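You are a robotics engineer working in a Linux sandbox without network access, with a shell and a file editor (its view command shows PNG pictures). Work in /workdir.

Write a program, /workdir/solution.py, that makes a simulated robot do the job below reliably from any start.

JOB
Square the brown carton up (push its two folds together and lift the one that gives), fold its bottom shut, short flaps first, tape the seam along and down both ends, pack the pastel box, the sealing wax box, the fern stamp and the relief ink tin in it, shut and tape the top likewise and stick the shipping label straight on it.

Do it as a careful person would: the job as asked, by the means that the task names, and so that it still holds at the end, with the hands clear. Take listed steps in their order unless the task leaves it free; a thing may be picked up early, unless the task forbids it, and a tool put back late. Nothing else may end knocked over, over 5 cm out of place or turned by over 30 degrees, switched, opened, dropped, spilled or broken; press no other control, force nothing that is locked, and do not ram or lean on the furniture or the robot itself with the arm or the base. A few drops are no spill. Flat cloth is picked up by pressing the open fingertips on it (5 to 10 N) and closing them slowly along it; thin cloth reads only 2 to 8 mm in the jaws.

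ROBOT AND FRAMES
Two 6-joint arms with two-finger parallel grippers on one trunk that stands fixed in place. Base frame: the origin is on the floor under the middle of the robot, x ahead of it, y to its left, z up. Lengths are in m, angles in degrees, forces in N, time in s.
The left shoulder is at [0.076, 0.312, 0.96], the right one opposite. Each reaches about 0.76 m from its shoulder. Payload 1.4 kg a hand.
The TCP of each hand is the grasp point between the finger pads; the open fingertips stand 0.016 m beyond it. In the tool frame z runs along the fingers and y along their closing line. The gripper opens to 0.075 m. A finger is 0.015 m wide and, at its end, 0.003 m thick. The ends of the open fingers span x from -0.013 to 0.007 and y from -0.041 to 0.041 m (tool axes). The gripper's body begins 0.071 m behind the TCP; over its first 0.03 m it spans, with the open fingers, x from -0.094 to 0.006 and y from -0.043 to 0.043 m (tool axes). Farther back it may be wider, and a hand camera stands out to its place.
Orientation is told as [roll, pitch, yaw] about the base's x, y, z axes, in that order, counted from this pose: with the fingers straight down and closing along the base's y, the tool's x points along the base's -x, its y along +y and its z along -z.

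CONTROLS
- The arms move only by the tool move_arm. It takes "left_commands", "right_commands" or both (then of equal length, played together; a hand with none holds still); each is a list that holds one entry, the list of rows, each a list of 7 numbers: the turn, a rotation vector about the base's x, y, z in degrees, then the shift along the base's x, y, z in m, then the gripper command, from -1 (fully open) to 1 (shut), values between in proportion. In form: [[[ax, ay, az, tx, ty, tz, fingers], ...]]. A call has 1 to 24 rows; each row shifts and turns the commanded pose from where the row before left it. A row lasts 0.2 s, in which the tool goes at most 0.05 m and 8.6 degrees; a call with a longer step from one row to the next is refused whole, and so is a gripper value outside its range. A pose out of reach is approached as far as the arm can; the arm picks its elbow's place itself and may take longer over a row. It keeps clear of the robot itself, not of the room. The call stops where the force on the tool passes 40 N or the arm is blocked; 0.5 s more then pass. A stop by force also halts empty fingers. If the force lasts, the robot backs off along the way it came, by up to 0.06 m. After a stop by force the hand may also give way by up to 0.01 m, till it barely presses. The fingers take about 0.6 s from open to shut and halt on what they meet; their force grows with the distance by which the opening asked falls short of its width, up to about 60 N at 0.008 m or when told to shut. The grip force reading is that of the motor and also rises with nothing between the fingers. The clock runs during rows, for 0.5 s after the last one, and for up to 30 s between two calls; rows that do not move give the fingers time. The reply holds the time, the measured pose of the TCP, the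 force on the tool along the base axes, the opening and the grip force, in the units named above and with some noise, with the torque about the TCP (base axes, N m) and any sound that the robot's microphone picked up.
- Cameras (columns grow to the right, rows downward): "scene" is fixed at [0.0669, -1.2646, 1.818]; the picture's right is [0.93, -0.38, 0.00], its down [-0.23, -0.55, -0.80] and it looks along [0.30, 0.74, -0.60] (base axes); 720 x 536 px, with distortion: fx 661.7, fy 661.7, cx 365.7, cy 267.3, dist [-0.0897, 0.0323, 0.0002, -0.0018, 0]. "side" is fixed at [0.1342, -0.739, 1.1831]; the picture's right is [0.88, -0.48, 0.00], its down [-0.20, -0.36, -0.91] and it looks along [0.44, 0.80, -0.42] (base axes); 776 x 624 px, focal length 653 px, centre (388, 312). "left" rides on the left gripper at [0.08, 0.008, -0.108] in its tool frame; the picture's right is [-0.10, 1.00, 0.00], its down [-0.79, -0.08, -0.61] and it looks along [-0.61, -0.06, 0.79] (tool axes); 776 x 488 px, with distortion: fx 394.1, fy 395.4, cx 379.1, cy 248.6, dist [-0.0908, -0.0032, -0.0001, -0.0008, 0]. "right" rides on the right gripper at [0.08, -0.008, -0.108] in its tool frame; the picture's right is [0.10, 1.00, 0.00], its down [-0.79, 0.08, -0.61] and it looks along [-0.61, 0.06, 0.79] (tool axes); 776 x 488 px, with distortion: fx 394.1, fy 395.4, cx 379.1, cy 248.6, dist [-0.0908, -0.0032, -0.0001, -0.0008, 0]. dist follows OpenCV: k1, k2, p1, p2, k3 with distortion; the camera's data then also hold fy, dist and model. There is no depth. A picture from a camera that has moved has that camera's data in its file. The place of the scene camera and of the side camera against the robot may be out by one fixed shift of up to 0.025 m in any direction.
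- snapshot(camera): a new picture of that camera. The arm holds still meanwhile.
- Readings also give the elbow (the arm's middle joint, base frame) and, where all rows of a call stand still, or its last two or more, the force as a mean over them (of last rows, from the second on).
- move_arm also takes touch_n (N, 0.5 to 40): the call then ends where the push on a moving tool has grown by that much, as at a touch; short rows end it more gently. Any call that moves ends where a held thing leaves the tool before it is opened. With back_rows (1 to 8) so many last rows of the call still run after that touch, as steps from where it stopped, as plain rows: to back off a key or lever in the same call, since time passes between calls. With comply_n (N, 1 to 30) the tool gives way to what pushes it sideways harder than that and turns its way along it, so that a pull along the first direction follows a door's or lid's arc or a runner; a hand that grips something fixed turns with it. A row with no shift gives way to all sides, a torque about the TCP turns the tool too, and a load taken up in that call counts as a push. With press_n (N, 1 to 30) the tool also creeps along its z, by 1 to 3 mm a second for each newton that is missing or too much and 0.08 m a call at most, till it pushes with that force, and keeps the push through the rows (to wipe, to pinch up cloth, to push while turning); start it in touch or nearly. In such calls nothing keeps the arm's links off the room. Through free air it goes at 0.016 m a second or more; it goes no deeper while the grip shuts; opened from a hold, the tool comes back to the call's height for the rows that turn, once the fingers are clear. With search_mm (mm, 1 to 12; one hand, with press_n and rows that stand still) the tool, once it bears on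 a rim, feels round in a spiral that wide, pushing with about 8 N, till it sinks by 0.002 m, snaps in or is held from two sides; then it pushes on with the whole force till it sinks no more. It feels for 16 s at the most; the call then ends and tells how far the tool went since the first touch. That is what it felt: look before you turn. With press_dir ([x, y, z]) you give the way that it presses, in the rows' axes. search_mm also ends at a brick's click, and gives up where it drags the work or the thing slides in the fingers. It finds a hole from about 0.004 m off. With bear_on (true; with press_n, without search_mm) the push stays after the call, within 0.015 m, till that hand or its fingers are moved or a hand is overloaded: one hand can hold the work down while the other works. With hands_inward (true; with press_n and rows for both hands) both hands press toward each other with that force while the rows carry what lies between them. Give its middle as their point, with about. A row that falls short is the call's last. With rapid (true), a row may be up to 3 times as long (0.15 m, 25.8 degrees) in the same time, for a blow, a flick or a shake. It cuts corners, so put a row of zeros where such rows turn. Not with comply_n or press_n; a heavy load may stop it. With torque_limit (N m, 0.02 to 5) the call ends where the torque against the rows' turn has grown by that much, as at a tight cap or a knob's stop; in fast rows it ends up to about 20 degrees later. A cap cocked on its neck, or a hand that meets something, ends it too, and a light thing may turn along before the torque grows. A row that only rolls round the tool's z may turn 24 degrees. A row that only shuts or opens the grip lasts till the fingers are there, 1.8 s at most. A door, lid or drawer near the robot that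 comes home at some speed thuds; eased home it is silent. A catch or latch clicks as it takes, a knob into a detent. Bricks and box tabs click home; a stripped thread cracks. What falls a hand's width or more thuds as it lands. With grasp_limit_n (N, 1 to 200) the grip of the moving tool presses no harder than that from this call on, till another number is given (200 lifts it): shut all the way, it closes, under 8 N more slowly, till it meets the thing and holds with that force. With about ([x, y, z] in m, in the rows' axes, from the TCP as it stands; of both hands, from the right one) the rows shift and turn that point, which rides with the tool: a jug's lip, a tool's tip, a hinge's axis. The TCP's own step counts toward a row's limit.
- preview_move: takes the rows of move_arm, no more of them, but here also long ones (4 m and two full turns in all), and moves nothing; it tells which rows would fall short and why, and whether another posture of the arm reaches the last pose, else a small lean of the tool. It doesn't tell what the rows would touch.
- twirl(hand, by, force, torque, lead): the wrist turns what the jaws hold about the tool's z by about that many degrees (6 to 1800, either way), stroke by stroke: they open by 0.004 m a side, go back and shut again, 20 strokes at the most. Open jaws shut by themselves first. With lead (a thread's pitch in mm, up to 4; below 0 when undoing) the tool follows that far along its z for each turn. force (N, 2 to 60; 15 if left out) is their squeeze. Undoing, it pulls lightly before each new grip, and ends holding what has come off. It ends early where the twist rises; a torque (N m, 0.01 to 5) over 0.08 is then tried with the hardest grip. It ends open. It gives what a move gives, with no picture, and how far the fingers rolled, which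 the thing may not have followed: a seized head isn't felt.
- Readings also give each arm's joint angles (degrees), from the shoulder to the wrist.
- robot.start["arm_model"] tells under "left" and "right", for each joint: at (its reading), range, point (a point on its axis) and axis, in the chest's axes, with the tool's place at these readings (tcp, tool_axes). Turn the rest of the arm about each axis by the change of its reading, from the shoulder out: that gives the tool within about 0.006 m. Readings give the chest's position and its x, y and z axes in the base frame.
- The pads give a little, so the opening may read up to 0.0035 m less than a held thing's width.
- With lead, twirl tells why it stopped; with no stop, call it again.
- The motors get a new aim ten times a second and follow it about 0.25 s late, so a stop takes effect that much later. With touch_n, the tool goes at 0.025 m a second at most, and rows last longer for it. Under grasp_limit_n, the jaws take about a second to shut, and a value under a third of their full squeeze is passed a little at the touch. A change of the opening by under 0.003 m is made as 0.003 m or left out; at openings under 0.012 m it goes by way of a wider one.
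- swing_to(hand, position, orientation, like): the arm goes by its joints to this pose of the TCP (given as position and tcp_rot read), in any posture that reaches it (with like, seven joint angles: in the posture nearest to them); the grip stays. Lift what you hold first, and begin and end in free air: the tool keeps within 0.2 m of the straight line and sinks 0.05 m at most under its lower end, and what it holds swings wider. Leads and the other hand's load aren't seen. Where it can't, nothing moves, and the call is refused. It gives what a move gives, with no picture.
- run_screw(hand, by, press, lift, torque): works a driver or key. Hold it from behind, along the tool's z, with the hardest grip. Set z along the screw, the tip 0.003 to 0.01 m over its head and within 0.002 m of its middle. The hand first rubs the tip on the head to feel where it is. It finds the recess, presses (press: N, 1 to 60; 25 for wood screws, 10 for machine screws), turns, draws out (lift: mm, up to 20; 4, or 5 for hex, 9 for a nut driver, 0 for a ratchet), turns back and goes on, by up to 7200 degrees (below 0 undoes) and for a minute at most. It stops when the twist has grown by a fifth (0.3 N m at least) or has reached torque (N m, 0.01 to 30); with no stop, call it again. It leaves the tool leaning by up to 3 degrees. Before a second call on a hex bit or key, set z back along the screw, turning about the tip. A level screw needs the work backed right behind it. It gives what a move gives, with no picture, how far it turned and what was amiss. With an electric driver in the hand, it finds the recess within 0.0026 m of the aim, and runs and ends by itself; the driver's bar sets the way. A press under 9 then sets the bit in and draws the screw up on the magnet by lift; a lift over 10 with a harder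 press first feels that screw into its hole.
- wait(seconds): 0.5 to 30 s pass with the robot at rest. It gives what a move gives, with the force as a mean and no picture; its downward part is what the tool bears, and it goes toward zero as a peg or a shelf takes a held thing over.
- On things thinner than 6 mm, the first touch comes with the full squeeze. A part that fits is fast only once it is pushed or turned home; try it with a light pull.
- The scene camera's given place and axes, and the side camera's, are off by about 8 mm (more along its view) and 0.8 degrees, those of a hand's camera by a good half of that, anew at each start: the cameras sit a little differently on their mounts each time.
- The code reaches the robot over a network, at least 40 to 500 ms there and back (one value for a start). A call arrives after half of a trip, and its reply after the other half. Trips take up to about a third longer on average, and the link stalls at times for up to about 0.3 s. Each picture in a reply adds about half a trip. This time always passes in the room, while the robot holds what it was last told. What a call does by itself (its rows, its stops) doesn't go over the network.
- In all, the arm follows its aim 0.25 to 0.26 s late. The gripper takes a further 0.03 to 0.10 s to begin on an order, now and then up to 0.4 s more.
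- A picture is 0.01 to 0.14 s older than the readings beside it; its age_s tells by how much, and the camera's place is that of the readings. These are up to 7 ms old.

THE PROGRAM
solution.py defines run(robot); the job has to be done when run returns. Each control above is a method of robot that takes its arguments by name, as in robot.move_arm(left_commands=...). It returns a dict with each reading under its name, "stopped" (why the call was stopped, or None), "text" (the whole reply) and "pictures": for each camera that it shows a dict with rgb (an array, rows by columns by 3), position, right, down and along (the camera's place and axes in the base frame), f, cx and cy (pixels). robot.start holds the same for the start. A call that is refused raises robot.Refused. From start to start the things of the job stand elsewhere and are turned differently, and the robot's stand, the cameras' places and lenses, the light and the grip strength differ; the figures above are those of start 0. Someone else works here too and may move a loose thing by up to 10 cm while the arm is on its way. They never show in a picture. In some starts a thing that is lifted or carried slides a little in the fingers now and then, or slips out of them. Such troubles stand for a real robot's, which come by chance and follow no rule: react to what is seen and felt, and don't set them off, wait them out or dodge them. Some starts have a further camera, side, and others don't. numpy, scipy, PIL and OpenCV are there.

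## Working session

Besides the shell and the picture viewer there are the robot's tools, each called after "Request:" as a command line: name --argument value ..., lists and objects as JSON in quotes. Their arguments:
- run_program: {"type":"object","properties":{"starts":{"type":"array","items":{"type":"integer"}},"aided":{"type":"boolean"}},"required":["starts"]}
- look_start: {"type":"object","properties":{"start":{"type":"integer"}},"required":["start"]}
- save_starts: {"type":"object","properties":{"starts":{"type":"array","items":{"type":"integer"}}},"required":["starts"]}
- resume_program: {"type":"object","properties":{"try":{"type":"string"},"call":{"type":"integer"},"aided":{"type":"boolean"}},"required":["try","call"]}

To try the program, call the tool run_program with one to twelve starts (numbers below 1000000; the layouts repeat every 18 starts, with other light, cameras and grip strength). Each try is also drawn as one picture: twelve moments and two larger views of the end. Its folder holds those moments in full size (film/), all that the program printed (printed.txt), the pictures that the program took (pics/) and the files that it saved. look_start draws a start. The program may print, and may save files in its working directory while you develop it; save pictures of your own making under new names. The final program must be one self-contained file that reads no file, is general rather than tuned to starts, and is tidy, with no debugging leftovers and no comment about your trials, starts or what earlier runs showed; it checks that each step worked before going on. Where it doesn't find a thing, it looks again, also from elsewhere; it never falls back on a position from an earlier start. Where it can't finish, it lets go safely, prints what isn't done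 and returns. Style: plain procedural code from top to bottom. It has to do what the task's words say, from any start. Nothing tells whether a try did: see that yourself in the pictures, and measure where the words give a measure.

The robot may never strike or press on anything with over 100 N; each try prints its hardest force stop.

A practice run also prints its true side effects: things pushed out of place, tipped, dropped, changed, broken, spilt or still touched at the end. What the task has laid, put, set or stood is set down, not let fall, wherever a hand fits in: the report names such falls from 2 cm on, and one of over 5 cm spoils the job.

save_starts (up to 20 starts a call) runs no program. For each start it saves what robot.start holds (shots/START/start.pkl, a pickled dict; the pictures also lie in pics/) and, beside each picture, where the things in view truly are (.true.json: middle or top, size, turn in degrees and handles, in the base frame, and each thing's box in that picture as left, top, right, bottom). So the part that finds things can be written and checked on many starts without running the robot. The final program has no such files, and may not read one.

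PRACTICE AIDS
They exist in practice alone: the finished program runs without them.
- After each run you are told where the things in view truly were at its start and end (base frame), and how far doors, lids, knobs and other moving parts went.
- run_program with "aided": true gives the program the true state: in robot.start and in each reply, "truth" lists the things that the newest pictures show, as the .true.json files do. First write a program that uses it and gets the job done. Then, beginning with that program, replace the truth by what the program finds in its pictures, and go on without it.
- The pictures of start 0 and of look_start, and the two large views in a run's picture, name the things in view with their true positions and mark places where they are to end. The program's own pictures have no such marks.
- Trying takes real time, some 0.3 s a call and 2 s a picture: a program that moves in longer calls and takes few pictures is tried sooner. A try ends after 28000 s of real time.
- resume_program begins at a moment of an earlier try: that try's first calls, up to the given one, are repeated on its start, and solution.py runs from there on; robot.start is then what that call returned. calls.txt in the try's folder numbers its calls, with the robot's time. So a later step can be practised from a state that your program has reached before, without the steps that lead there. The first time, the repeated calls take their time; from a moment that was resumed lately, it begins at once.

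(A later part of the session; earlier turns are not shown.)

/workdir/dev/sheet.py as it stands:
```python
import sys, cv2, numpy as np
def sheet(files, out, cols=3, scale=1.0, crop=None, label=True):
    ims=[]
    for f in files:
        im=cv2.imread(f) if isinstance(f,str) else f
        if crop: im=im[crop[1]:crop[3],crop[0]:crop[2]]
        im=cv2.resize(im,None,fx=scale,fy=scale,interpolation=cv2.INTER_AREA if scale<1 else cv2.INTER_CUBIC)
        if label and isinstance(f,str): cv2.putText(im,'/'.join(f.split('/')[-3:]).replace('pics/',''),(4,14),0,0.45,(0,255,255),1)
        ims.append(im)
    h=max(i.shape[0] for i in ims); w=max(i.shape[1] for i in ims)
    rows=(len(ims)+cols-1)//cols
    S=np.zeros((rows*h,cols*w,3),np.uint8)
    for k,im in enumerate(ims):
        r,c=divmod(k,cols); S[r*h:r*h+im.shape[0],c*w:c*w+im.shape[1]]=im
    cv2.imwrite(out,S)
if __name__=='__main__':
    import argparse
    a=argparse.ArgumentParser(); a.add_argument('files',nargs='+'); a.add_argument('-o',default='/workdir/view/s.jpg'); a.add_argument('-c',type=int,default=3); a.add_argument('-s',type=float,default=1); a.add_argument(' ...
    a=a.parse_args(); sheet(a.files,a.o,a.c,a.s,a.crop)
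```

View /workdir/view/a.png

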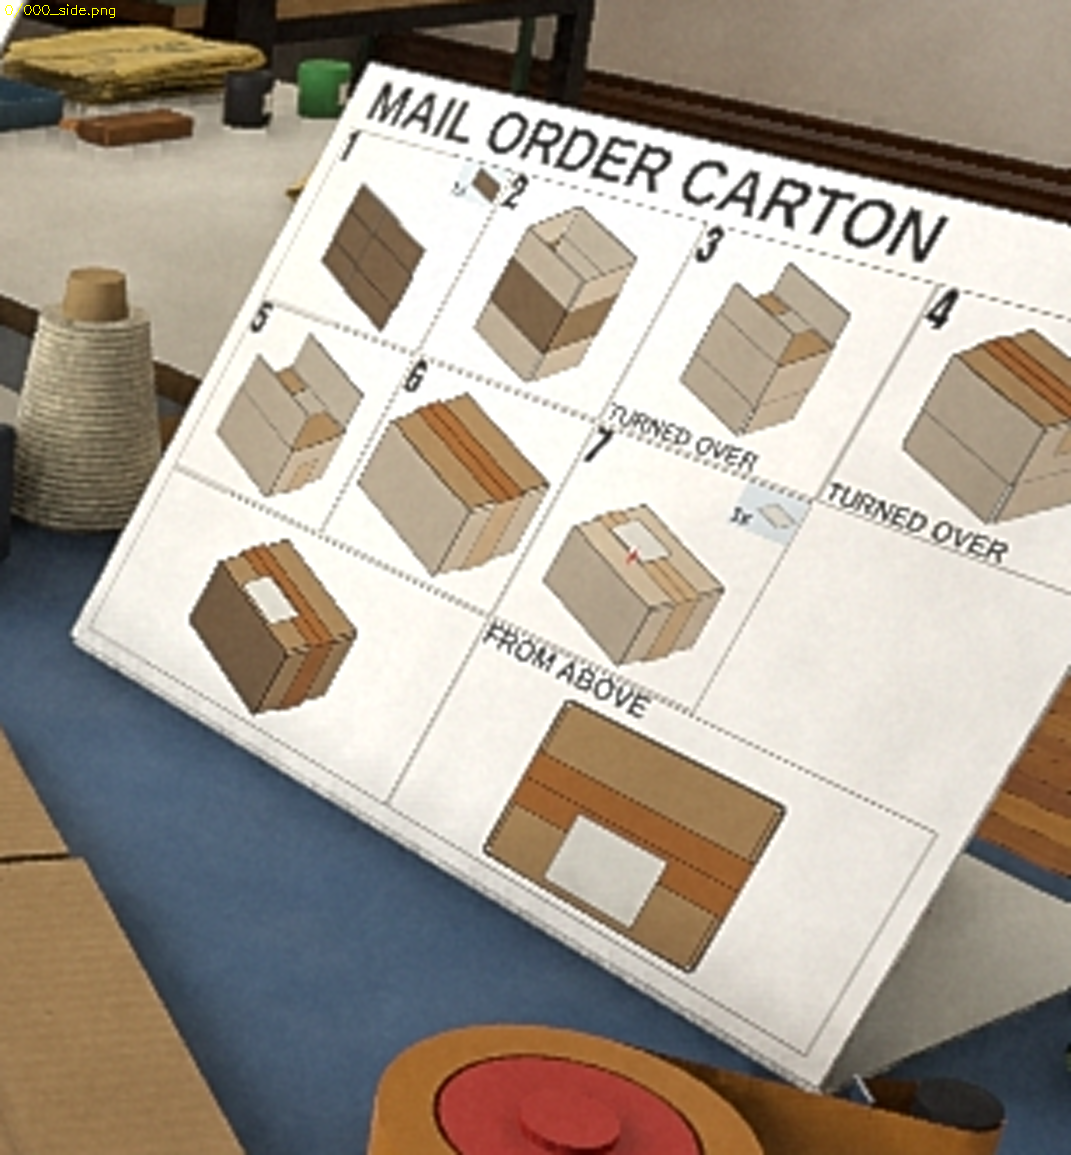

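View /workdir/view/b.jpg

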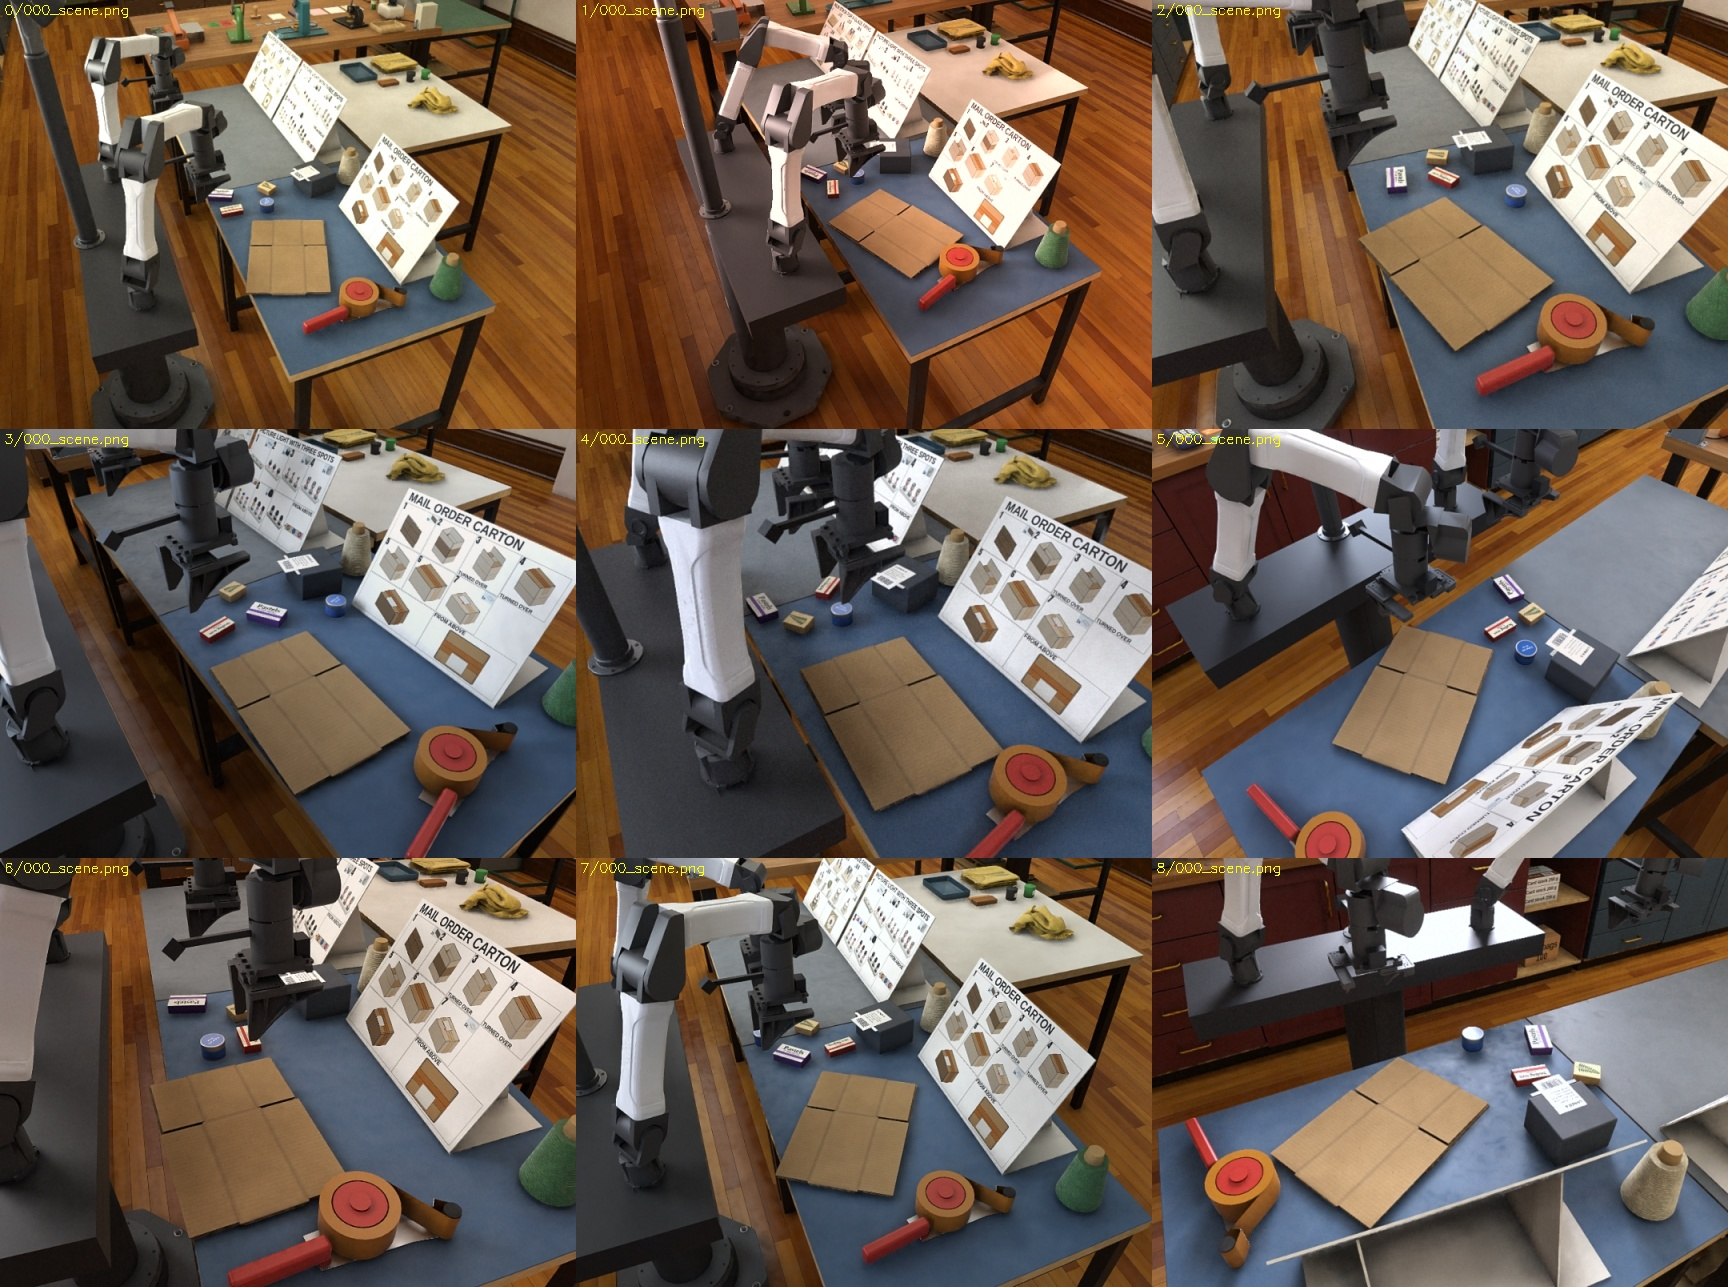

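View /workdir/view/c.jpg

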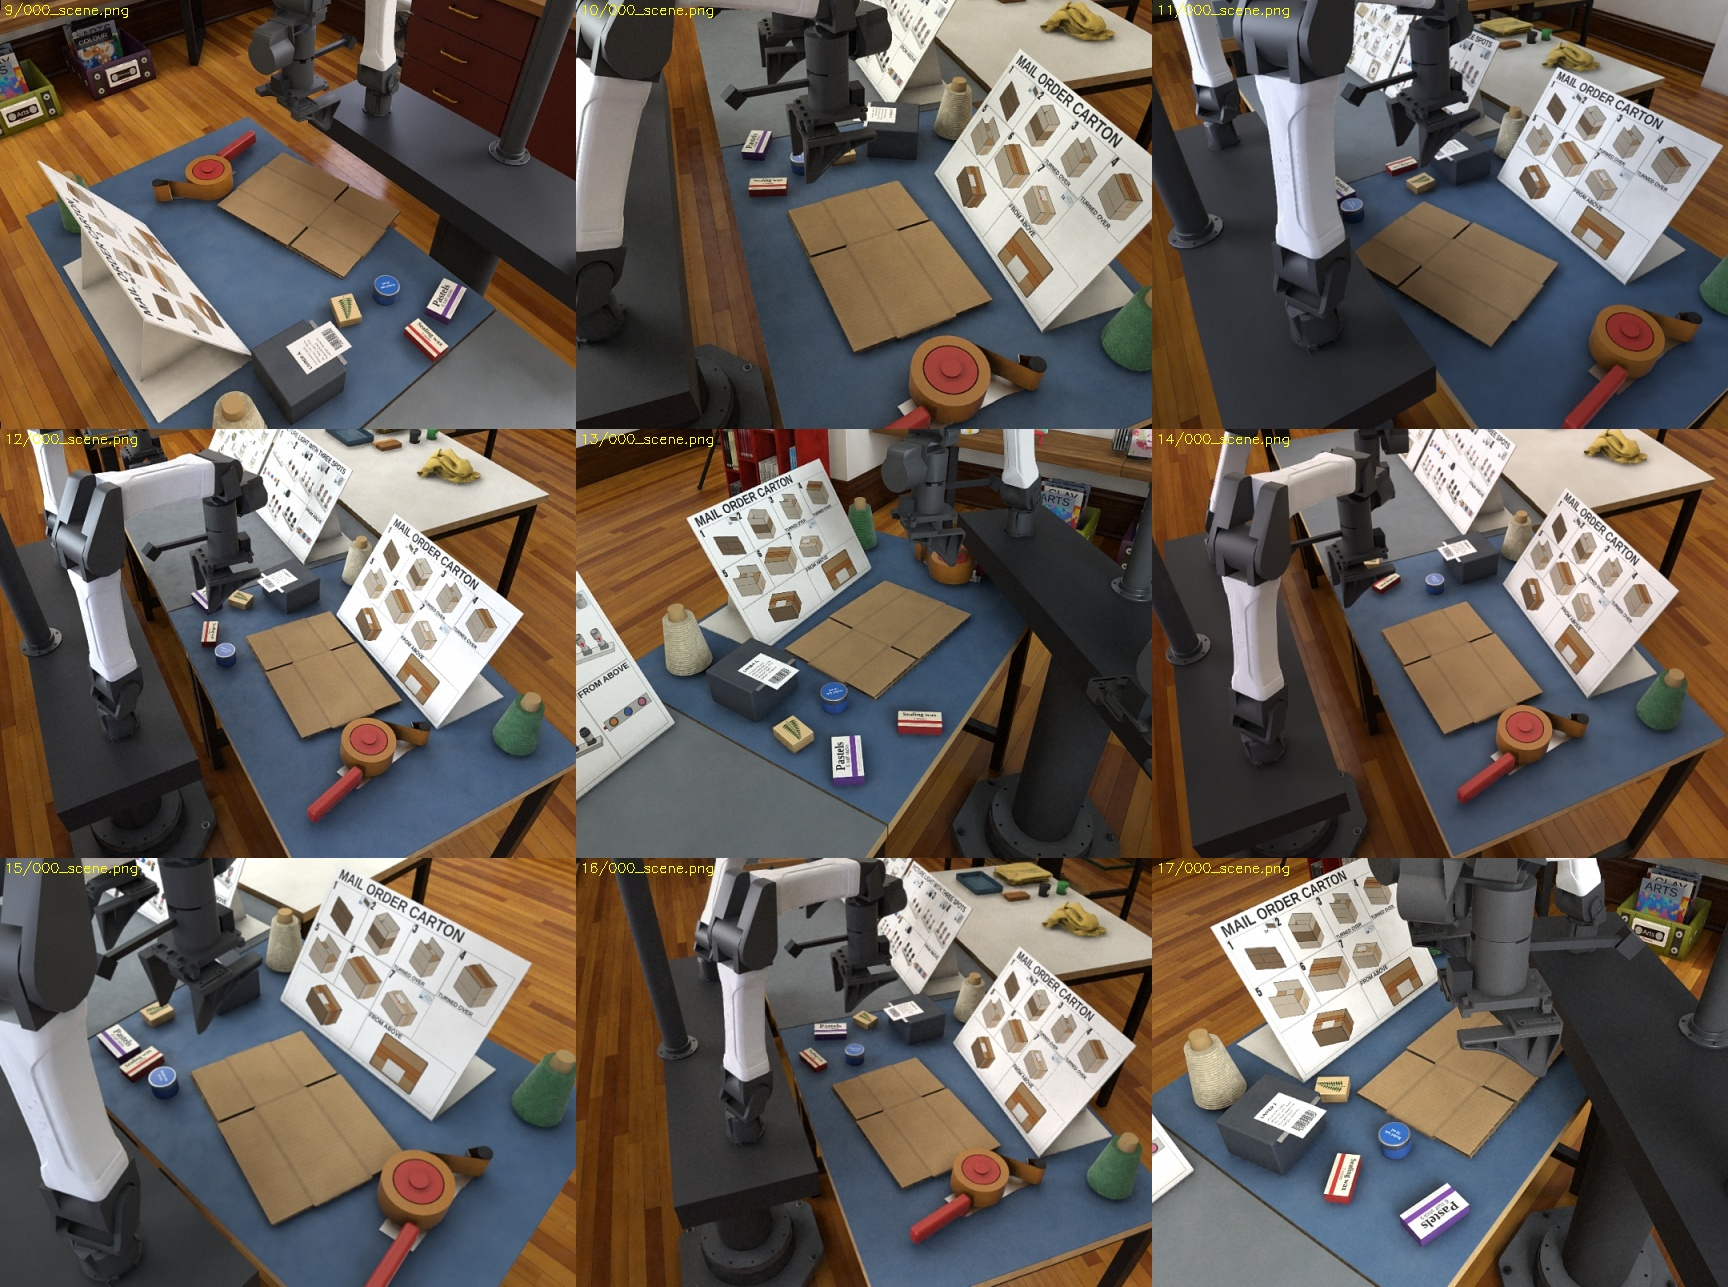

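```bash
cd /workdir; python3 dev/sheet.py $(for i in 1 2 3 4 5 6 7 8 9 10 11 12; do echo shots/$i/pics/000_side.png; done) -s 0.6 -c 4 -o view/b.jpg
python3 - <<'E'
import pickle,numpy as np
for i in range(18):
    d=pickle.load(open(f'shots/{i}/start.pkl','rb'))
    print(i,[(c,p['rgb'].shape[:2],round(p['f']),np.round(p['position'],2).tolist() if c in('side','scene') else '') for c,p in d['pictures'].items()])
E
cat shots/13/pics/000_scene.true.json | python3 -c "
import json,sys
for t in json.load(sys.stdin)['things']: print(t)"
```

```text
0 [('scene', (536, 720), 662, [0.07, -1.26, 1.82]), ('right', (488, 776), 394, ''), ('left', (488, 776), 394, ''), ('side', (624, 776), 653, [0.13, -0.74, 1.18])]
1 [('scene', (536, 720), 662, [-0.16, -1.23, 1.82]), ('right', (488, 776), 394, ''), ('left', (488, 776), 394, ''), ('side', (624, 776), 776, [0.08, -0.83, 1.02])]
2 [('scene', (536, 720), 519, [0.3, -0.82, 1.36]), ('right', (488, 776), 394, ''), ('left', (488, 776), 394, ''), ('side', (624, 776), 857, [-0.69, -1.8, 1.43])]
3 [('scene', (536, 720), 566, [0.15, -0.81, 1.38]), ('right', (488, 776), 394, ''), ('left', (488, 776), 394, ''), ('side', (624, 776), 857, [-0.4, -0.96, 1.25])]
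4 [('scene', (536, 720), 572, [0.04, -0.72, 1.37]), ('right', (488, 776), 394, ''), ('left', (488, 776), 394, ''), ('side', (624, 776), 857, [0.02, 0.67, 1.1])]
5 [('scene', (536, 720), 487, [0.79, -0.36, 1.46]), ('right', (488, 776), 394, ''), ('left', (488, 776), 394, ''), ('side', (624, 776), 798, [0.15, -0.74, 1.05])]
6 [('scene', (536, 720), 589, [0.29, -0.76, 1.3]), ('right', (488, 776), 394, ''), ('left', (488, 776), 394, ''), ('side', (624, 776), 784, [0.2, 0.7, 1.18])]
7 [('scene', (536, 720), 662, [0.18, -0.99, 1.58]), ('right', (488, 776), 394, ''), ('left', (488, 776), 394, ''), ('side', (624, 776), 857, [-0.44, -1.29, 1.32])]
8 [('scene', (536, 720), 592, [1.07, -0.32, 1.4]), ('right', (488, 776), 394, ''), ('left', (488, 776), 394, ''), ('side', (624, 776), 741, [0.15, -0.73, 1.1])]
9 [('scene', (536, 720), 633, [0.85, 0.38, 1.53]), ('right', (488, 776), 394, ''), ('left', (488, 776), 394, ''), ('side', (624, 776), 630, [0.21, -0.88, 1.15])]
10 [('scene', (536, 720), 643, [0.25, -0.74, 1.39]), ('right', (488, 776), 394, ''), ('left', (488, 776), 394, ''), ('side', (624, 776), 857, [-0.23, -1.06, 1.2])]
11 [('scene', (536, 720), 548, [0.0, -0.68, 1.34]), ('right', (488, 776), 394, ''), ('left', (488, 776), 394, ''), ('side', (624, 776), 617, [0.95, 0.6, 1.26])]
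12 [('scene', (536, 720), 662, [0.1, -0.98, 1.63]), ('right', (488, 776), 394, ''), ('left', (488, 776), 394, ''), ('side', (624, 776), 857, [-0.15, 1.08, 1.21])]
13 [('scene', (536, 720), 662, [0.63, 0.74, 1.4]), ('right', (488, 776), 394, ''), ('left', (488, 776), 394, ''), ('side', (624, 776), 857, [0.76, 1.58, 1.34])]
14 [('scene', (536, 720), 662, [0.15, -0.86, 1.64]), ('right', (488, 776), 394, ''), ('left', (488, 776), 394, ''), ('side', (624, 776), 857, [-0.14, -1.39, 1.36])]
15 [('scene', (536, 720), 622, [0.02, -0.58, 1.4]), ('right', (488, 776), 394, ''), ('left', (488, 776), 394, ''), ('side', (624, 776), 775, [0.1, 0.54, 1.11])]
16 [('scene', (536, 720), 662, [0.05, -1.03, 1.58]), ('right', (488, 776), 394, ''), ('left', (488, 776), 394, ''), ('side', (624, 776), 857, [-0.08, -1.56, 1.32])]
17 [('scene', (536, 720), 662, [0.47, 0.59, 1.37]), ('right', (488, 776), 394, ''), ('left', (488, 776), 394, ''), ('side', (624, 776), 857, [0.6, 1.45, 1.24])]
{'name': 'brown carton', 'centre': [0.483, -0.11, 0.722], 'size': [0.21, 0.101, 0.004], 'yaw': -142.0, 'tilt': 0, 'foot_top_z': [0.72, 0.723], 'box': [289, 272, 396, 321]}
{'name': 'pastel box', 'centre': [0.566, 0.185, 0.731], 'size': [0.085, 0.048, 0.022], 'yaw': -98.0, 'tilt': 0, 'foot_top_z': [0.72, 0.742], 'box': [319, 383, 361, 446]}
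{'name': 'brown carton inside', 'top': [0.455, -0.076, 0.793], 'size': [0.198, 0.128], 'yaw': -142.0}
{'name': 'sealing wax box', 'centre': [0.429, 0.13, 0.73], 'size': [0.075, 0.036, 0.02], 'yaw': 164.0, 'tilt': 0, 'foot_top_z': [0.72, 0.74], 'box': [402, 352, 458, 383]}
{'name': 'fern stamp', 'centre': [0.644, 0.111, 0.732], 'size': [0.044, 0.056, 0.024], 'yaw': 32.0, 'tilt': 0, 'foot_top_z': [0.72, 0.744], 'box': [246, 357, 297, 405]}
{'name': 'relief ink tin', 'centre': [0.563, 0.044, 0.737], 'size': [0.05, 0.05, 0.035], 'yaw': 6.0, 'tilt': 0, 'foot_top_z': [0.72, 0.755], 'box': [305, 316, 340, 357]}
{'name': 'shipping label', 'centre': [0.672, 0.01, 0.795], 'size': [0.06, 0.09, 0.0], 'yaw': -135.0, 'tilt': 0, 'foot_top_z': [0.794, 0.796], 'box': [202, 280, 279, 326]}
{'name': 'brown carton back bottom flap', 'centre': [0.32, -0.13, 0.731], 'handles': [[0.276, -0.13, 0.731]], 'moves': 'turns', 'axis': [-0.78, -0.62, 0.0], 'pivot': [0.342, -0.158, 0.731], 'now': 0.0, 'shut_open': [90.0, 0.0], 'box': [394, 218, 494, 288]}
{'name': 'brown carton right bottom flap', 'centre': [0.295, -0.155, 0.724], 'handles': [[0.295, -0.12, 0.723]], 'moves': 'turns', 'axis': [0.78, 0.62, -0.03], 'pivot': [0.317, -0.183, 0.724], 'now': -0.0, 'shut_open': [90.0, 0.0]}
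{'name': 'brown carton back wall', 'centre': [0.374, -0.198, 0.731], 'moves': 'turns', 'axis': [-0.62, 0.78, 0.0], 'pivot': [0.292, -0.263, 0.729], 'now': 178.0, 'shut_open': [90.0, 0.0], 'box': [345, 200, 462, 272]}
{'name': 'brown carton front bottom flap', 'centre': [0.429, -0.043, 0.722], 'handles': [[0.439, 0.0, 0.722]], 'moves': 'turns', 'axis': [0.78, 0.62, 0.0], 'pivot': [0.452, -0.071, 0.722], 'now': 0.0, 'shut_open': [90.0, 0.0], 'box': [339, 272, 451, 340]}
{'name': 'brown carton left bottom flap', 'centre': [0.459, -0.024, 0.728], 'handles': [[0.425, -0.017, 0.729]], 'moves': 'turns', 'axis': [-0.78, -0.62, 0.03], 'pivot': [0.482, -0.052, 0.728], 'now': 0.0, 'shut_open': [90.0, 0.0], 'box': [336, 272, 425, 337]}
{'name': 'brown carton left wall', 'centre': [0.511, -0.089, 0.728], 'moves': 'turns', 'axis': [-0.62, 0.78, 0.0], 'pivot': [0.456, -0.132, 0.729], 'now': 2.0, 'shut_open': [90.0, 0.0], 'box': [290, 250, 390, 317]}
{'name': 'brown carton back top flap', 'centre': [0.427, -0.265, 0.731], 'handles': [[0.444, -0.286, 0.731]], 'moves': 'turns', 'axis': [0.78, 0.62, 0.0], 'pivot': [0.405, -0.237, 0.731], 'now': 0.0, 'shut_open': [90.0, 0.0], 'box': [317, 189, 415, 249]}
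{'name': 'brown carton front top flap', 'centre': [0.537, -0.178, 0.722], 'handles': [[0.554, -0.199, 0.722]], 'moves': 'turns', 'axis': [-0.78, -0.62, 0.0], 'pivot': [0.515, -0.15, 0.722], 'now': 0.0, 'shut_open': [90.0, 0.0], 'box': [259, 237, 345, 293]}
{'name': 'brown carton left top flap', 'centre': [0.562, -0.153, 0.728], 'handles': [[0.579, -0.174, 0.728]], 'moves': 'turns', 'axis': [0.78, 0.62, -0.03], 'pivot': [0.54, -0.125, 0.728], 'now': 0.0, 'shut_open': [90.0, 0.0], 'box': [261, 237, 346, 292]}
```

View /workdir/view/b.jpg

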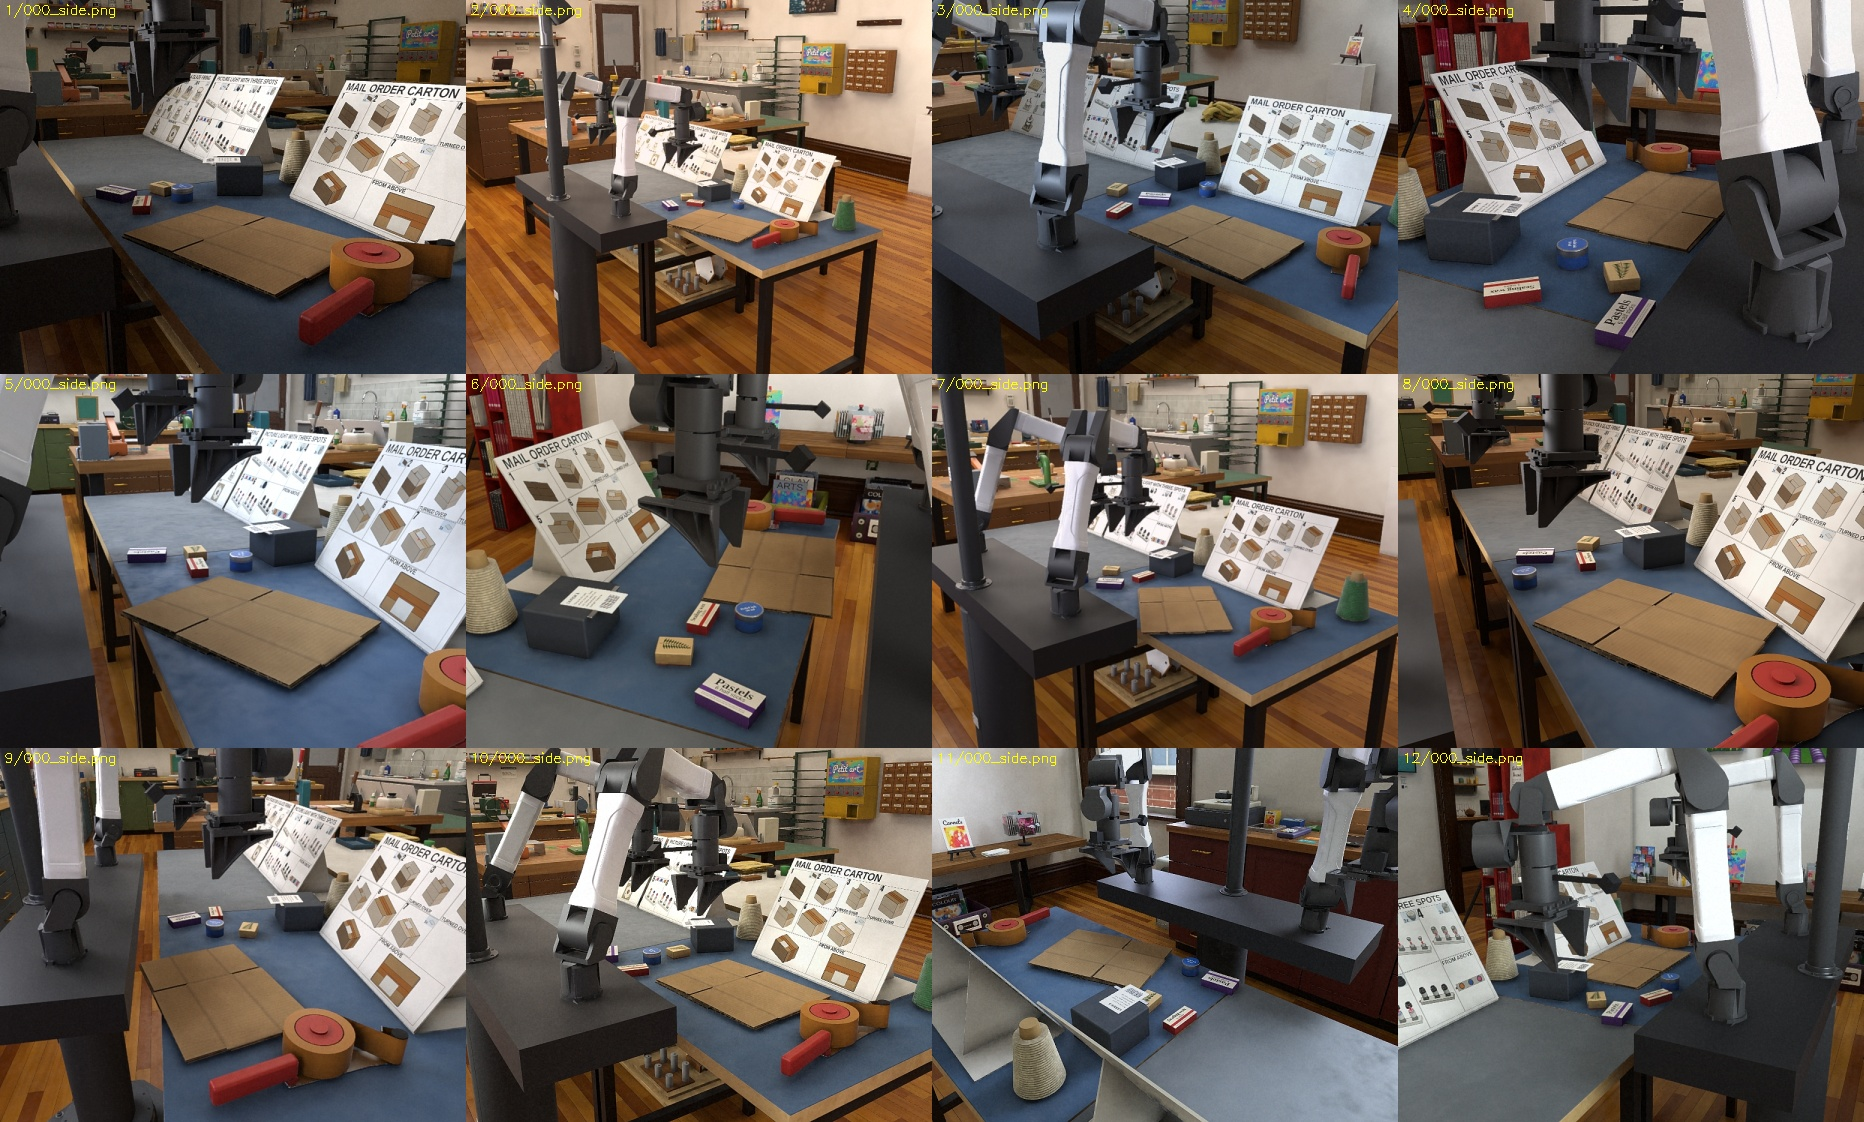

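```bash
cd /workdir; python3 - <<'E'
import pickle,numpy as np,json,glob
from scipy.spatial.transform import Rotation as Ro
np.set_printoptions(precision=4,suppress=True,linewidth=150)
names={}
for f in glob.glob('shots/*/pics/*.true.json'):
    for t in json.load(open(f))['things']: names[t['name']]=names.get(t['name'],0)+1
print(names)
for s in (0,5):
  d=pickle.load(open(f'shots/{s}/start.pkl','rb'))
  for h in ('left','right'):
    m=d['arm_model'][h]
    P=np.array(m['point']);A=np.array(m['axis']);at=np.array(m['at']);tcp=np.array(m['tcp']);T=np.array(m['tool_axes']).T
    q=np.array([0,0,0,90,0,90,0.])
    for i in range(6,-1,-1):
        if i==2: continue
        R=Ro.from_rotvec(A[i]/np.linalg.norm(A[i])*np.radians(q[i]-at[i])).as_matrix()
        for j in range(i+1,7):
            P[j]=P[i]+R@(P[j]-P[i]);A[j]=R@A[j]
        tcp=P[i]+R@(tcp-P[i]);T=R@T
    print(h);print(np.c_[P,A]);print(tcp);print(T)
E
```

```text
{'brown carton': 72, 'pastel box': 72, 'brown carton inside': 72, 'sealing wax box': 72, 'fern stamp': 72, 'relief ink tin': 72, 'shipping label': 72, 'brown carton left bottom flap': 68, 'brown carton front bottom flap': 72, 'brown carton left wall': 72, 'brown carton back bottom flap': 72, 'brown carton right bottom flap': 64, 'brown carton back wall': 72, 'brown carton left top flap': 64, 'brown carton front top flap': 56, 'brown carton right wall': 60, 'brown carton back top flap': 24, 'brown carton right top flap': 12, 'label feeder': 12}
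left
[[ 0.06    0.3    -0.0409  0.      0.     -1.    ]
 [ 0.08    0.3     0.      0.0001  1.      0.    ]
 [ 0.08    0.3     0.      0.      0.      0.    ]
 [ 0.08    0.3     0.264   0.0001  1.     -0.    ]
 [ 0.325   0.3     0.324   0.0001  1.      0.    ]
 [ 0.399   0.3     0.3635 -0.0001  0.      1.    ]
 [ 0.4343  0.2999  0.324  -1.      0.0001 -0.0001]]
[0.5654 0.2999 0.28  ]
[[ 0.      0.0001  1.    ]
 [-0.0001  1.     -0.0001]
 [-1.     -0.0001  0.0001]]
right
[[ 0.06   -0.3    -0.0409  0.      0.      1.    ]
 [ 0.08   -0.2999  0.      0.      1.0001  0.    ]
 [ 0.08   -0.2999  0.      0.      0.      0.    ]
 [ 0.08   -0.3     0.264   0.      1.0001  0.    ]
 [ 0.325  -0.3     0.324   0.      1.0001  0.    ]
 [ 0.3989 -0.3     0.3635 -0.      0.     -1.    ]
 [ 0.4343 -0.3     0.324   1.     -0.0001 -0.    ]]
[ 0.5652 -0.3     0.28  ]
[[-0.      0.      1.    ]
 [ 0.      1.     -0.0001]
 [-1.      0.     -0.    ]]
left
[[ 0.06    0.3    -0.0409  0.      0.     -1.    ]
 [ 0.08    0.3    -0.      0.      1.      0.    ]
 [ 0.08    0.3    -0.      0.      0.      0.    ]
 [ 0.08    0.3     0.264   0.      1.      0.    ]
 [ 0.325   0.3     0.324   0.      1.      0.    ]
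 [ 0.399   0.3     0.3636 -0.      0.      1.    ]
 [ 0.4343  0.3     0.324  -1.     -0.0001  0.    ]]
[0.5653 0.3    0.28  ]
[[ 0.0001 -0.0001  1.    ]
 [-0.      1.      0.0001]
 [-1.     -0.     -0.    ]]
right
[[ 0.06   -0.3    -0.0409  0.      0.      1.    ]
 [ 0.08   -0.3     0.      0.      1.      0.    ]
 [ 0.08   -0.3     0.      0.      0.      0.    ]
 [ 0.08   -0.3     0.264   0.      1.     -0.    ]
 [ 0.325  -0.3     0.3241  0.      1.     -0.    ]
 [ 0.399  -0.3     0.3635  0.0002 -0.     -1.    ]
 [ 0.4344 -0.3     0.324   1.     -0.      0.0001]]
[ 0.5653 -0.3001  0.28  ]
[[ 0.0001 -0.      1.    ]
 [ 0.      1.     -0.    ]
 [-1.      0.      0.0001]]
```

```bash
cd /workdir; cat > dev/lib0.py <<'E'
import numpy as np, cv2, pickle, os, sys, time
from scipy.spatial.transform import Rotation as Ro
np.set_printoptions(precision=4, suppress=True, linewidth=170)
R0 = np.diag([-1., 1., -1.])
def rpy(r): return Ro.from_euler('xyz', r, degrees=True).as_matrix() @ R0
def torpy(R): return Ro.from_matrix(R @ R0).as_euler('xyz', degrees=True)
def rv(v): return Ro.from_rotvec(v, degrees=True).as_matrix()
def torv(R): return Ro.from_matrix(R).as_rotvec(degrees=True)
def unit(v): v=np.asarray(v,float); return v/np.linalg.norm(v)
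def axes(z, x=None, y=None):
    z=unit(z)
    if x is not None:
        x=unit(np.asarray(x,float)-z*np.dot(x,z)); return np.c_[x,np.cross(z,x),z]
    y=unit(np.asarray(y,float)-z*np.dot(y,z)); return np.c_[np.cross(y,z),y,z]
def ik(hand, p, R):
    s = 1 if hand=='right' else -1
    W = p - 0.1664*R[:,2] - 0.044*R[:,0] - np.array([0.06, -0.3*s, 0.96])
    az = np.arctan2(W[1], W[0])
    e = np.array([np.cos(az), np.sin(az), 0]); n = np.array([-e[1], e[0], 0]); up=np.array([0,0,1.])
    z = R[:,2]
    sw = np.arcsin(np.clip(z@n,-1,1))
    pitch = np.arctan2(-z[2], z@e)
    u = np.cos(pitch)*e - np.sin(pitch)*up
    dn = -np.sin(pitch)*e - np.cos(pitch)*up
    roll = np.arctan2(R[:,0]@np.cross(z,dn), R[:,0]@dn)
    V = W - 0.074*u - 0.02*e
    r, h = V@e, V[2]; d = np.hypot(r,h); a, b = 0.264, np.hypot(.245,.06)
    c = (d*d-a*a-b*b)/(2*a*b)
    el = np.arccos(np.clip(c,-1,1))
    q2 = np.arctan2(r,h) - np.arctan2(b*np.sin(el), a+b*np.cos(el))
    q3 = el + np.arctan2(.06,.245)
    q4 = pitch - q2 - (q3-np.pi/2)
    q = np.degrees([s*az, q2, q3, q4, np.pi/2 - s*sw, s*roll])
    return q, a+b-d
def fk(hand, q):
    s = 1 if hand=='right' else -1
    q=np.asarray(q,float)
    if len(q)==7: q=q[[0,1,3,4,5,6]]
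    p=np.array([0.06,-0.3*s,0.96]); R=rv([0,0,s*q[0]]); p=p+R@[0.02,0,0]
    R=R@rv([0,q[1],0]); p=p+R@[0,0,.264]
    R=R@rv([0,q[2]-90,0]); p=p+R@[.245,0,.06]
    R=R@rv([0,q[3],0]); p=p+R@[.074,0,0]
    R=R@rv([0,0,-s*(q[4]-90)])@rv([s*q[5],0,0]); p=p+R@[.1664,0,-.044]
    return p, R@np.array([[0,0,1],[0,1,0],[-1,0,0.]])
class G: pass
g=G()
def begin(robot):
    g.robot=robot; g.r=robot.start; g.cmd={}; g.grip={}; g.n=0
    for h in ('left','right'):
        g.cmd[h]=meas(h); g.grip[h]=1-2*g.r[h+'_grip_width']/0.075
def meas(h): return np.array(g.r[h+'_position']), rpy(g.r[h+'_tcp_rot'])
def show(h,tag=''):
    p,R=meas(h); c,C=g.cmd[h]
    print(f"{tag} t={g.r['t']:.1f} {h[0]} p={p} rpy={np.round(torpy(R),1)} err={np.round((p-c)*1000,1)} {np.round(torv(R@C.T),1)} F={g.r[h+'_wrist_force']} w={g.r[h+'_grip_width']} gf={g.r[h+'_grasp_force']} stop={g.r['stopped']}")
def go(left=None,right=None,step=0.04,turn=7.,pad=0,**kw):
    T={h:t for h,t in (('left',left),('right',right)) if t is not None}
    n=1; D={}
    for h,t in T.items():
        p=g.cmd[h][0] if t[0] is None else np.array(t[0],float); R=g.cmd[h][1] if t[1] is None else t[1]
        gr=t[2] if len(t)>2 else g.grip[h]
        D[h]=(torv(R@g.cmd[h][1].T),p-g.cmd[h][0],gr,p,R)
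        n=max(n,int(np.ceil(np.linalg.norm(D[h][0])/turn)),int(np.ceil(np.linalg.norm(D[h][1])/step)))
    rows={h:[[*(d[0]/n),*(d[1]/n),d[2]]]*n+[[0]*6+[d[2]]]*pad for h,d in D.items()}
    for i in range(0,n+pad,24):
        g.r=g.robot.move_arm(**{h+'_commands':[[[float(x) for x in r] for r in rows[h][i:i+24]]] for h in rows},**kw)
        if g.r['stopped']: break
    for h,d in D.items():
        g.grip[h]=d[2]; g.cmd[h]=meas(h) if g.r['stopped'] else (d[3],d[4])
    return g.r
E
cat > dev/e1.py <<'E'
def run(robot):
    print(os.getcwd(), os.listdir('.'), sys.version, [a for a in dir(robot) if a[0]!='_'])
    begin(robot)
    print(robot.start.keys())
    for t in robot.start['truth']: print(t)
    t0=time.time()
    go(right=([0.33,-0.40,0.95],rpy([0,0,0]))); show('right'); print(g.r['text']); print(list(g.r), list(g.r['pictures']), time.time()-t0)
    for k in range(3):
        go(right=(None,None)); show('right')
    out=[]
    for p,r in (([0.42,-0.47,0.90],[0,0,0]),([0.45,-0.47,0.88],[0,20,0]),([0.52,-0.5,0.86],[0,0,-40]),([0.5,-0.36,0.84],[0,-15,-80]),([0.55,-0.55,0.84],[0,-15,20]),([0.56,-0.46,0.85],[0,10,0])):
        t0=time.time()
        print(ik('right',np.array(p),rpy(r)))
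        go(right=(p,rpy(r))); show('right'); print(g.r['right_joint angles'], time.time()-t0)
        s=robot.snapshot(camera='right'); print(list(s), time.time()-t0)
        out.append(s)
    print(s['text'])
    for t in s['truth']: print(t)
    pickle.dump(out,open('out.pkl','wb'))
E
cat dev/lib0.py dev/e1.py > solution.py
python3 - <<'E'
import sys; sys.path.insert(0,'dev')
from lib0 import *
d=pickle.load(open('shots/0/start.pkl','rb'))
for h in ('left','right'):
    print(ik(h,np.array(d[h+'_position']),rpy(d[h+'_tcp_rot'])),d[h+'_joint angles']); p,R=fk(h,d[h+'_joint angles']); print(p,torpy(R),d[h+'_position'],d[h+'_tcp_rot'])
    q=[20,30,70,20,60,35]; print(ik(h,*fk(h,q)))
E
```

```text
(array([-38.5179,   4.3873,  97.9543,  77.3939,  90.1734, -38.318 ]), np.float64(0.1331017432908319)) [-38.6, 4.4, 0.0, 98.0, 77.4, 90.1, -38.3]
[0.245  0.483  0.9887] [ 0.2024 -0.095   0.3   ] [0.2453, 0.483, 0.989] [0.3, -0.1, 0.2]
(array([20., 30., 70., 20., 60., 35.]), np.float64(0.06090032488004099))
(array([43.8097, 16.1067, 86.831 , 76.5063, 89.5631, 43.7112]), np.float64(0.10138613390671786)) [43.8, 16.2, 0.0, 86.7, 76.6, 89.6, 43.7]
[ 0.2663 -0.0584  0.9769] [ 0.6346 -0.0851  0.1013] [0.2661, -0.0584, 0.9768] [0.7, -0.1, 0.1]
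(array([20., 30., 70., 20., 60., 35.]), np.float64(0.06090032488004099))
```

Request:
run_program --starts '[0]' --aided true

```text
start 0: the program ran to its end; ended at 25 s after 16 calls; force stops 0; side effects: none; picture: runs/002_start0/film.png
truly, at the start (base frame, m): brown carton middle [0.54, -0.063, 0.722], turned -111.0 degrees; pastel box middle [0.405, 0.252, 0.731], turned -26.0 degrees; brown carton inside top [0.498, -0.047, 0.793], turned -111.0 degrees; sealing wax box middle [0.414, 0.148, 0.73], turned -4.0 degrees; fern stamp middle [0.572, 0.229, 0.732], turned -149.0 degrees; relief ink tin middle [0.535, 0.124, 0.737], turned 62.0 degrees; shipping label middle [0.703, 0.185, 0.795], turned -78.0 degrees; brown carton back bottom flap middle [0.409, -0.163, 0.731], turned to 0.0 degrees (shut 90.0, open 0.0); brown carton front bottom flap middle [0.459, -0.032, 0.722], turned to 0.0 degrees (shut 90.0, open 0.0); brown carton right bottom flap middle [0.4, -0.197, 0.724], turned to -0.0 degrees (shut 90.0, open 0.0); brown carton left bottom flap middle [0.476, -0.001, 0.728], turned to 0.0 degrees (shut 90.0, open 0.0); brown carton back wall middle [0.489, -0.194, 0.731], turned to 178.0 degrees (shut 90.0, open 0.0); brown carton right wall middle [0.477, -0.227, 0.724], turned to 2.0 degrees (shut 90.0, open 0.0); brown carton left wall middle [0.553, -0.031, 0.728], turned to 2.0 degrees (shut 90.0, open 0.0); brown carton back top flap middle [0.57, -0.225, 0.731], turned to 0.0 degrees (shut 90.0, open 0.0); brown carton right top flap middle [0.554, -0.256, 0.724], turned to -0.0 degrees (shut 90.0, open 0.0)
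truly, at the end (base frame, m): brown carton middle [0.54, -0.063, 0.722], turned -111.0 degrees; pastel box middle [0.405, 0.252, 0.731], turned -26.0 degrees; brown carton inside top [0.498, -0.047, 0.793], turned -111.0 degrees; sealing wax box middle [0.414, 0.148, 0.73], turned -4.0 degrees; fern stamp middle [0.572, 0.229, 0.732], turned -149.0 degrees; relief ink tin middle [0.535, 0.124, 0.737], turned 62.0 degrees; shipping label middle [0.703, 0.185, 0.795], turned -78.0 degrees; red tape gun middle [0.587, -0.409, 0.749], turned 7.0 degrees; brown carton right top flap middle [0.554, -0.256, 0.724], turned to -0.0 degrees (shut 90.0, open 0.0); brown carton back top flap middle [0.57, -0.225, 0.731], turned to 0.0 degrees (shut 90.0, open 0.0); brown carton right wall middle [0.477, -0.227, 0.724], turned to 2.0 degrees (shut 90.0, open 0.0); brown carton back wall middle [0.489, -0.194, 0.731], turned to 178.0 degrees (shut 90.0, open 0.0); green twine cone middle [0.885, -0.443, 0.787], turned -90.0 degrees; brown carton right bottom flap middle [0.4, -0.197, 0.724], turned to -0.0 degrees (shut 90.0, open 0.0); brown carton back bottom flap middle [0.409, -0.163, 0.731], turned to 0.0 degrees (shut 90.0, open 0.0); brown carton front top flap middle [0.62, -0.095, 0.722], turned to 0.0 degrees (shut 90.0, open 0.0)
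truly, parts that move: brown carton back bottom flap turns from 90 (shut) to 0 (open) degrees: 0 at the start, 0 to 0 on the way, 0 at the end; brown carton front bottom flap turns from 90 (shut) to 0 (open) degrees: 0 at the start, 0 to 0 on the way, 0 at the end; brown carton right bottom flap turns from 90 (shut) to 0 (open) degrees: -0 at the start, -0 to -0 on the way, -0 at the end; brown carton left bottom flap turns from 90 (shut) to 0 (open) degrees: 0 at the start, 0 to 0 on the way, 0 at the end; brown carton back wall turns from 90 (shut) to 0 (open) degrees: 178 at the start, 178 to 178 on the way, 178 at the end; brown carton right wall turns from 90 (shut) to 0 (open) degrees: 2 at the start, 2 to 2 on the way, 2 at the end; brown carton left wall turns from 90 (shut) to 0 (open) degrees: 2 at the start, 2 to 2 on the way, 2 at the end; brown carton back top flap turns from 90 (shut) to 0 (open) degrees: 0 at the start, 0 to 0 on the way, 0 at the end
carton inside', 'top': [0.498, -0.047, 0.793], 'size': [0.198, 0.128], 'yaw': -111.0}
{'name': 'sealing wax box', 'centre': [0.414, 0.148, 0.73], 'size': [0.075, 0.036, 0.02], 'yaw': -4.0, 'tilt': 0, 'foot_top_z': [0.72, 0.74]}
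{'name': 'fern stamp', 'centre': [0.572, 0.229, 0.732], 'size': [0.044, 0.056, 0.024], 'yaw': -149.0, 'tilt': 0, 'foot_top_z': [0.72, 0.744]}
{'name': 'relief ink tin', 'centre': [0.535, 0.124, 0.737], 'size': [0.05, 0.05, 0.035], 'yaw': 62.0, 'tilt': 0, 'foot_top_z': [0.72, 0.755]}
{'name': 'shipping label', 'centre': [0.703, 0.185, 0.795], 'size': [0.06, 0.09, 0.0], 'yaw': -78.0, 'tilt': 0, 'foot_top_z': [0.794, 0.796]}
{'name': 'red tape gun', 'centre': [0.587, -0.409, 0.749], 'size': [0.307, 0.125, 0.058], 'yaw': 7.0, 'tilt': 0, 'foot_top_z': [0.72, 0.778], 'handles': [[0.496, -0.437, 0.749]]}
{'name': 'brown carton right top flap', 'centre': [0.554, -0.256, 0.724], 'handles': [[0.579, -0.266, 0.724]], 'moves': 'turns', 'axis': [-0.36, -0.93, 0.03], 'pivot': [0.52, -0.244, 0.724], 'now': -0.0, 'shut_open': [90.0, 0.0]}
{'name': 'brown carton back top flap', 'centre': [0.57, -0.225, 0.731], 'handles': [[0.595, -0.235, 0.731]], 'moves': 'turns', 'axis': [0.36, 0.93, 0.0], 'pivot': [0.537, -0.212, 0.731], 'now': 0.0, 'shut_open': [90.0, 0.0]}
{'name': 'brown carton right wall', 'centre': [0.477, -0.227, 0.724], 'moves': 'turns', 'axis': [-0.93, 0.36, 0.0], 'pivot': [0.502, -0.161, 0.723], 'now': 2.0, 'shut_open': [90.0, 0.0]}
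{'name': 'brown carton back wall', 'centre': [0.489, -0.194, 0.731], 'moves': 'turns', 'axis': [-0.93, 0.36, 0.0], 'pivot': [0.452, -0.292, 0.729], 'now': 178.0, 'shut_open': [90.0, 0.0]}
{'name': 'green twine cone', 'centre': [0.885, -0.443, 0.787], 'size': [0.092, 0.092, 0.135], 'yaw': -90.0, 'tilt': 0, 'foot_top_z': [0.72, 0.855]}
{'name': 'brown carton right bottom flap', 'centre': [0.4, -0.197, 0.724], 'handles': [[0.383, -0.166, 0.723]], 'moves': 'turns', 'axis': [0.36, 0.93, -0.03], 'pivot': [0.433, -0.21, 0.724], 'now': -0.0, 'shut_open': [90.0, 0.0]}
{'name': 'brown carton back bottom flap', 'centre': [0.409, -0.163, 0.731], 'handles': [[0.371, -0.185, 0.731]], 'moves': 'turns', 'axis': [-0.36, -0.93, 0.0], 'pivot': [0.442, -0.176, 0.731], 'now': 0.0, 'shut_open': [90.0, 0.0]}
{'name': 'brown carton front top flap', 'centre': [0.62, -0.095, 0.722], 'handles': [[0.646, -0.104, 0.722]], 'moves': 'turns', 'axis': [-0.36, -0.93, 0.0], 'pivot': [0.587, -0.082, 0.722], 'now': 0.0, 'shut_open': [90.0, 0.0]}
```

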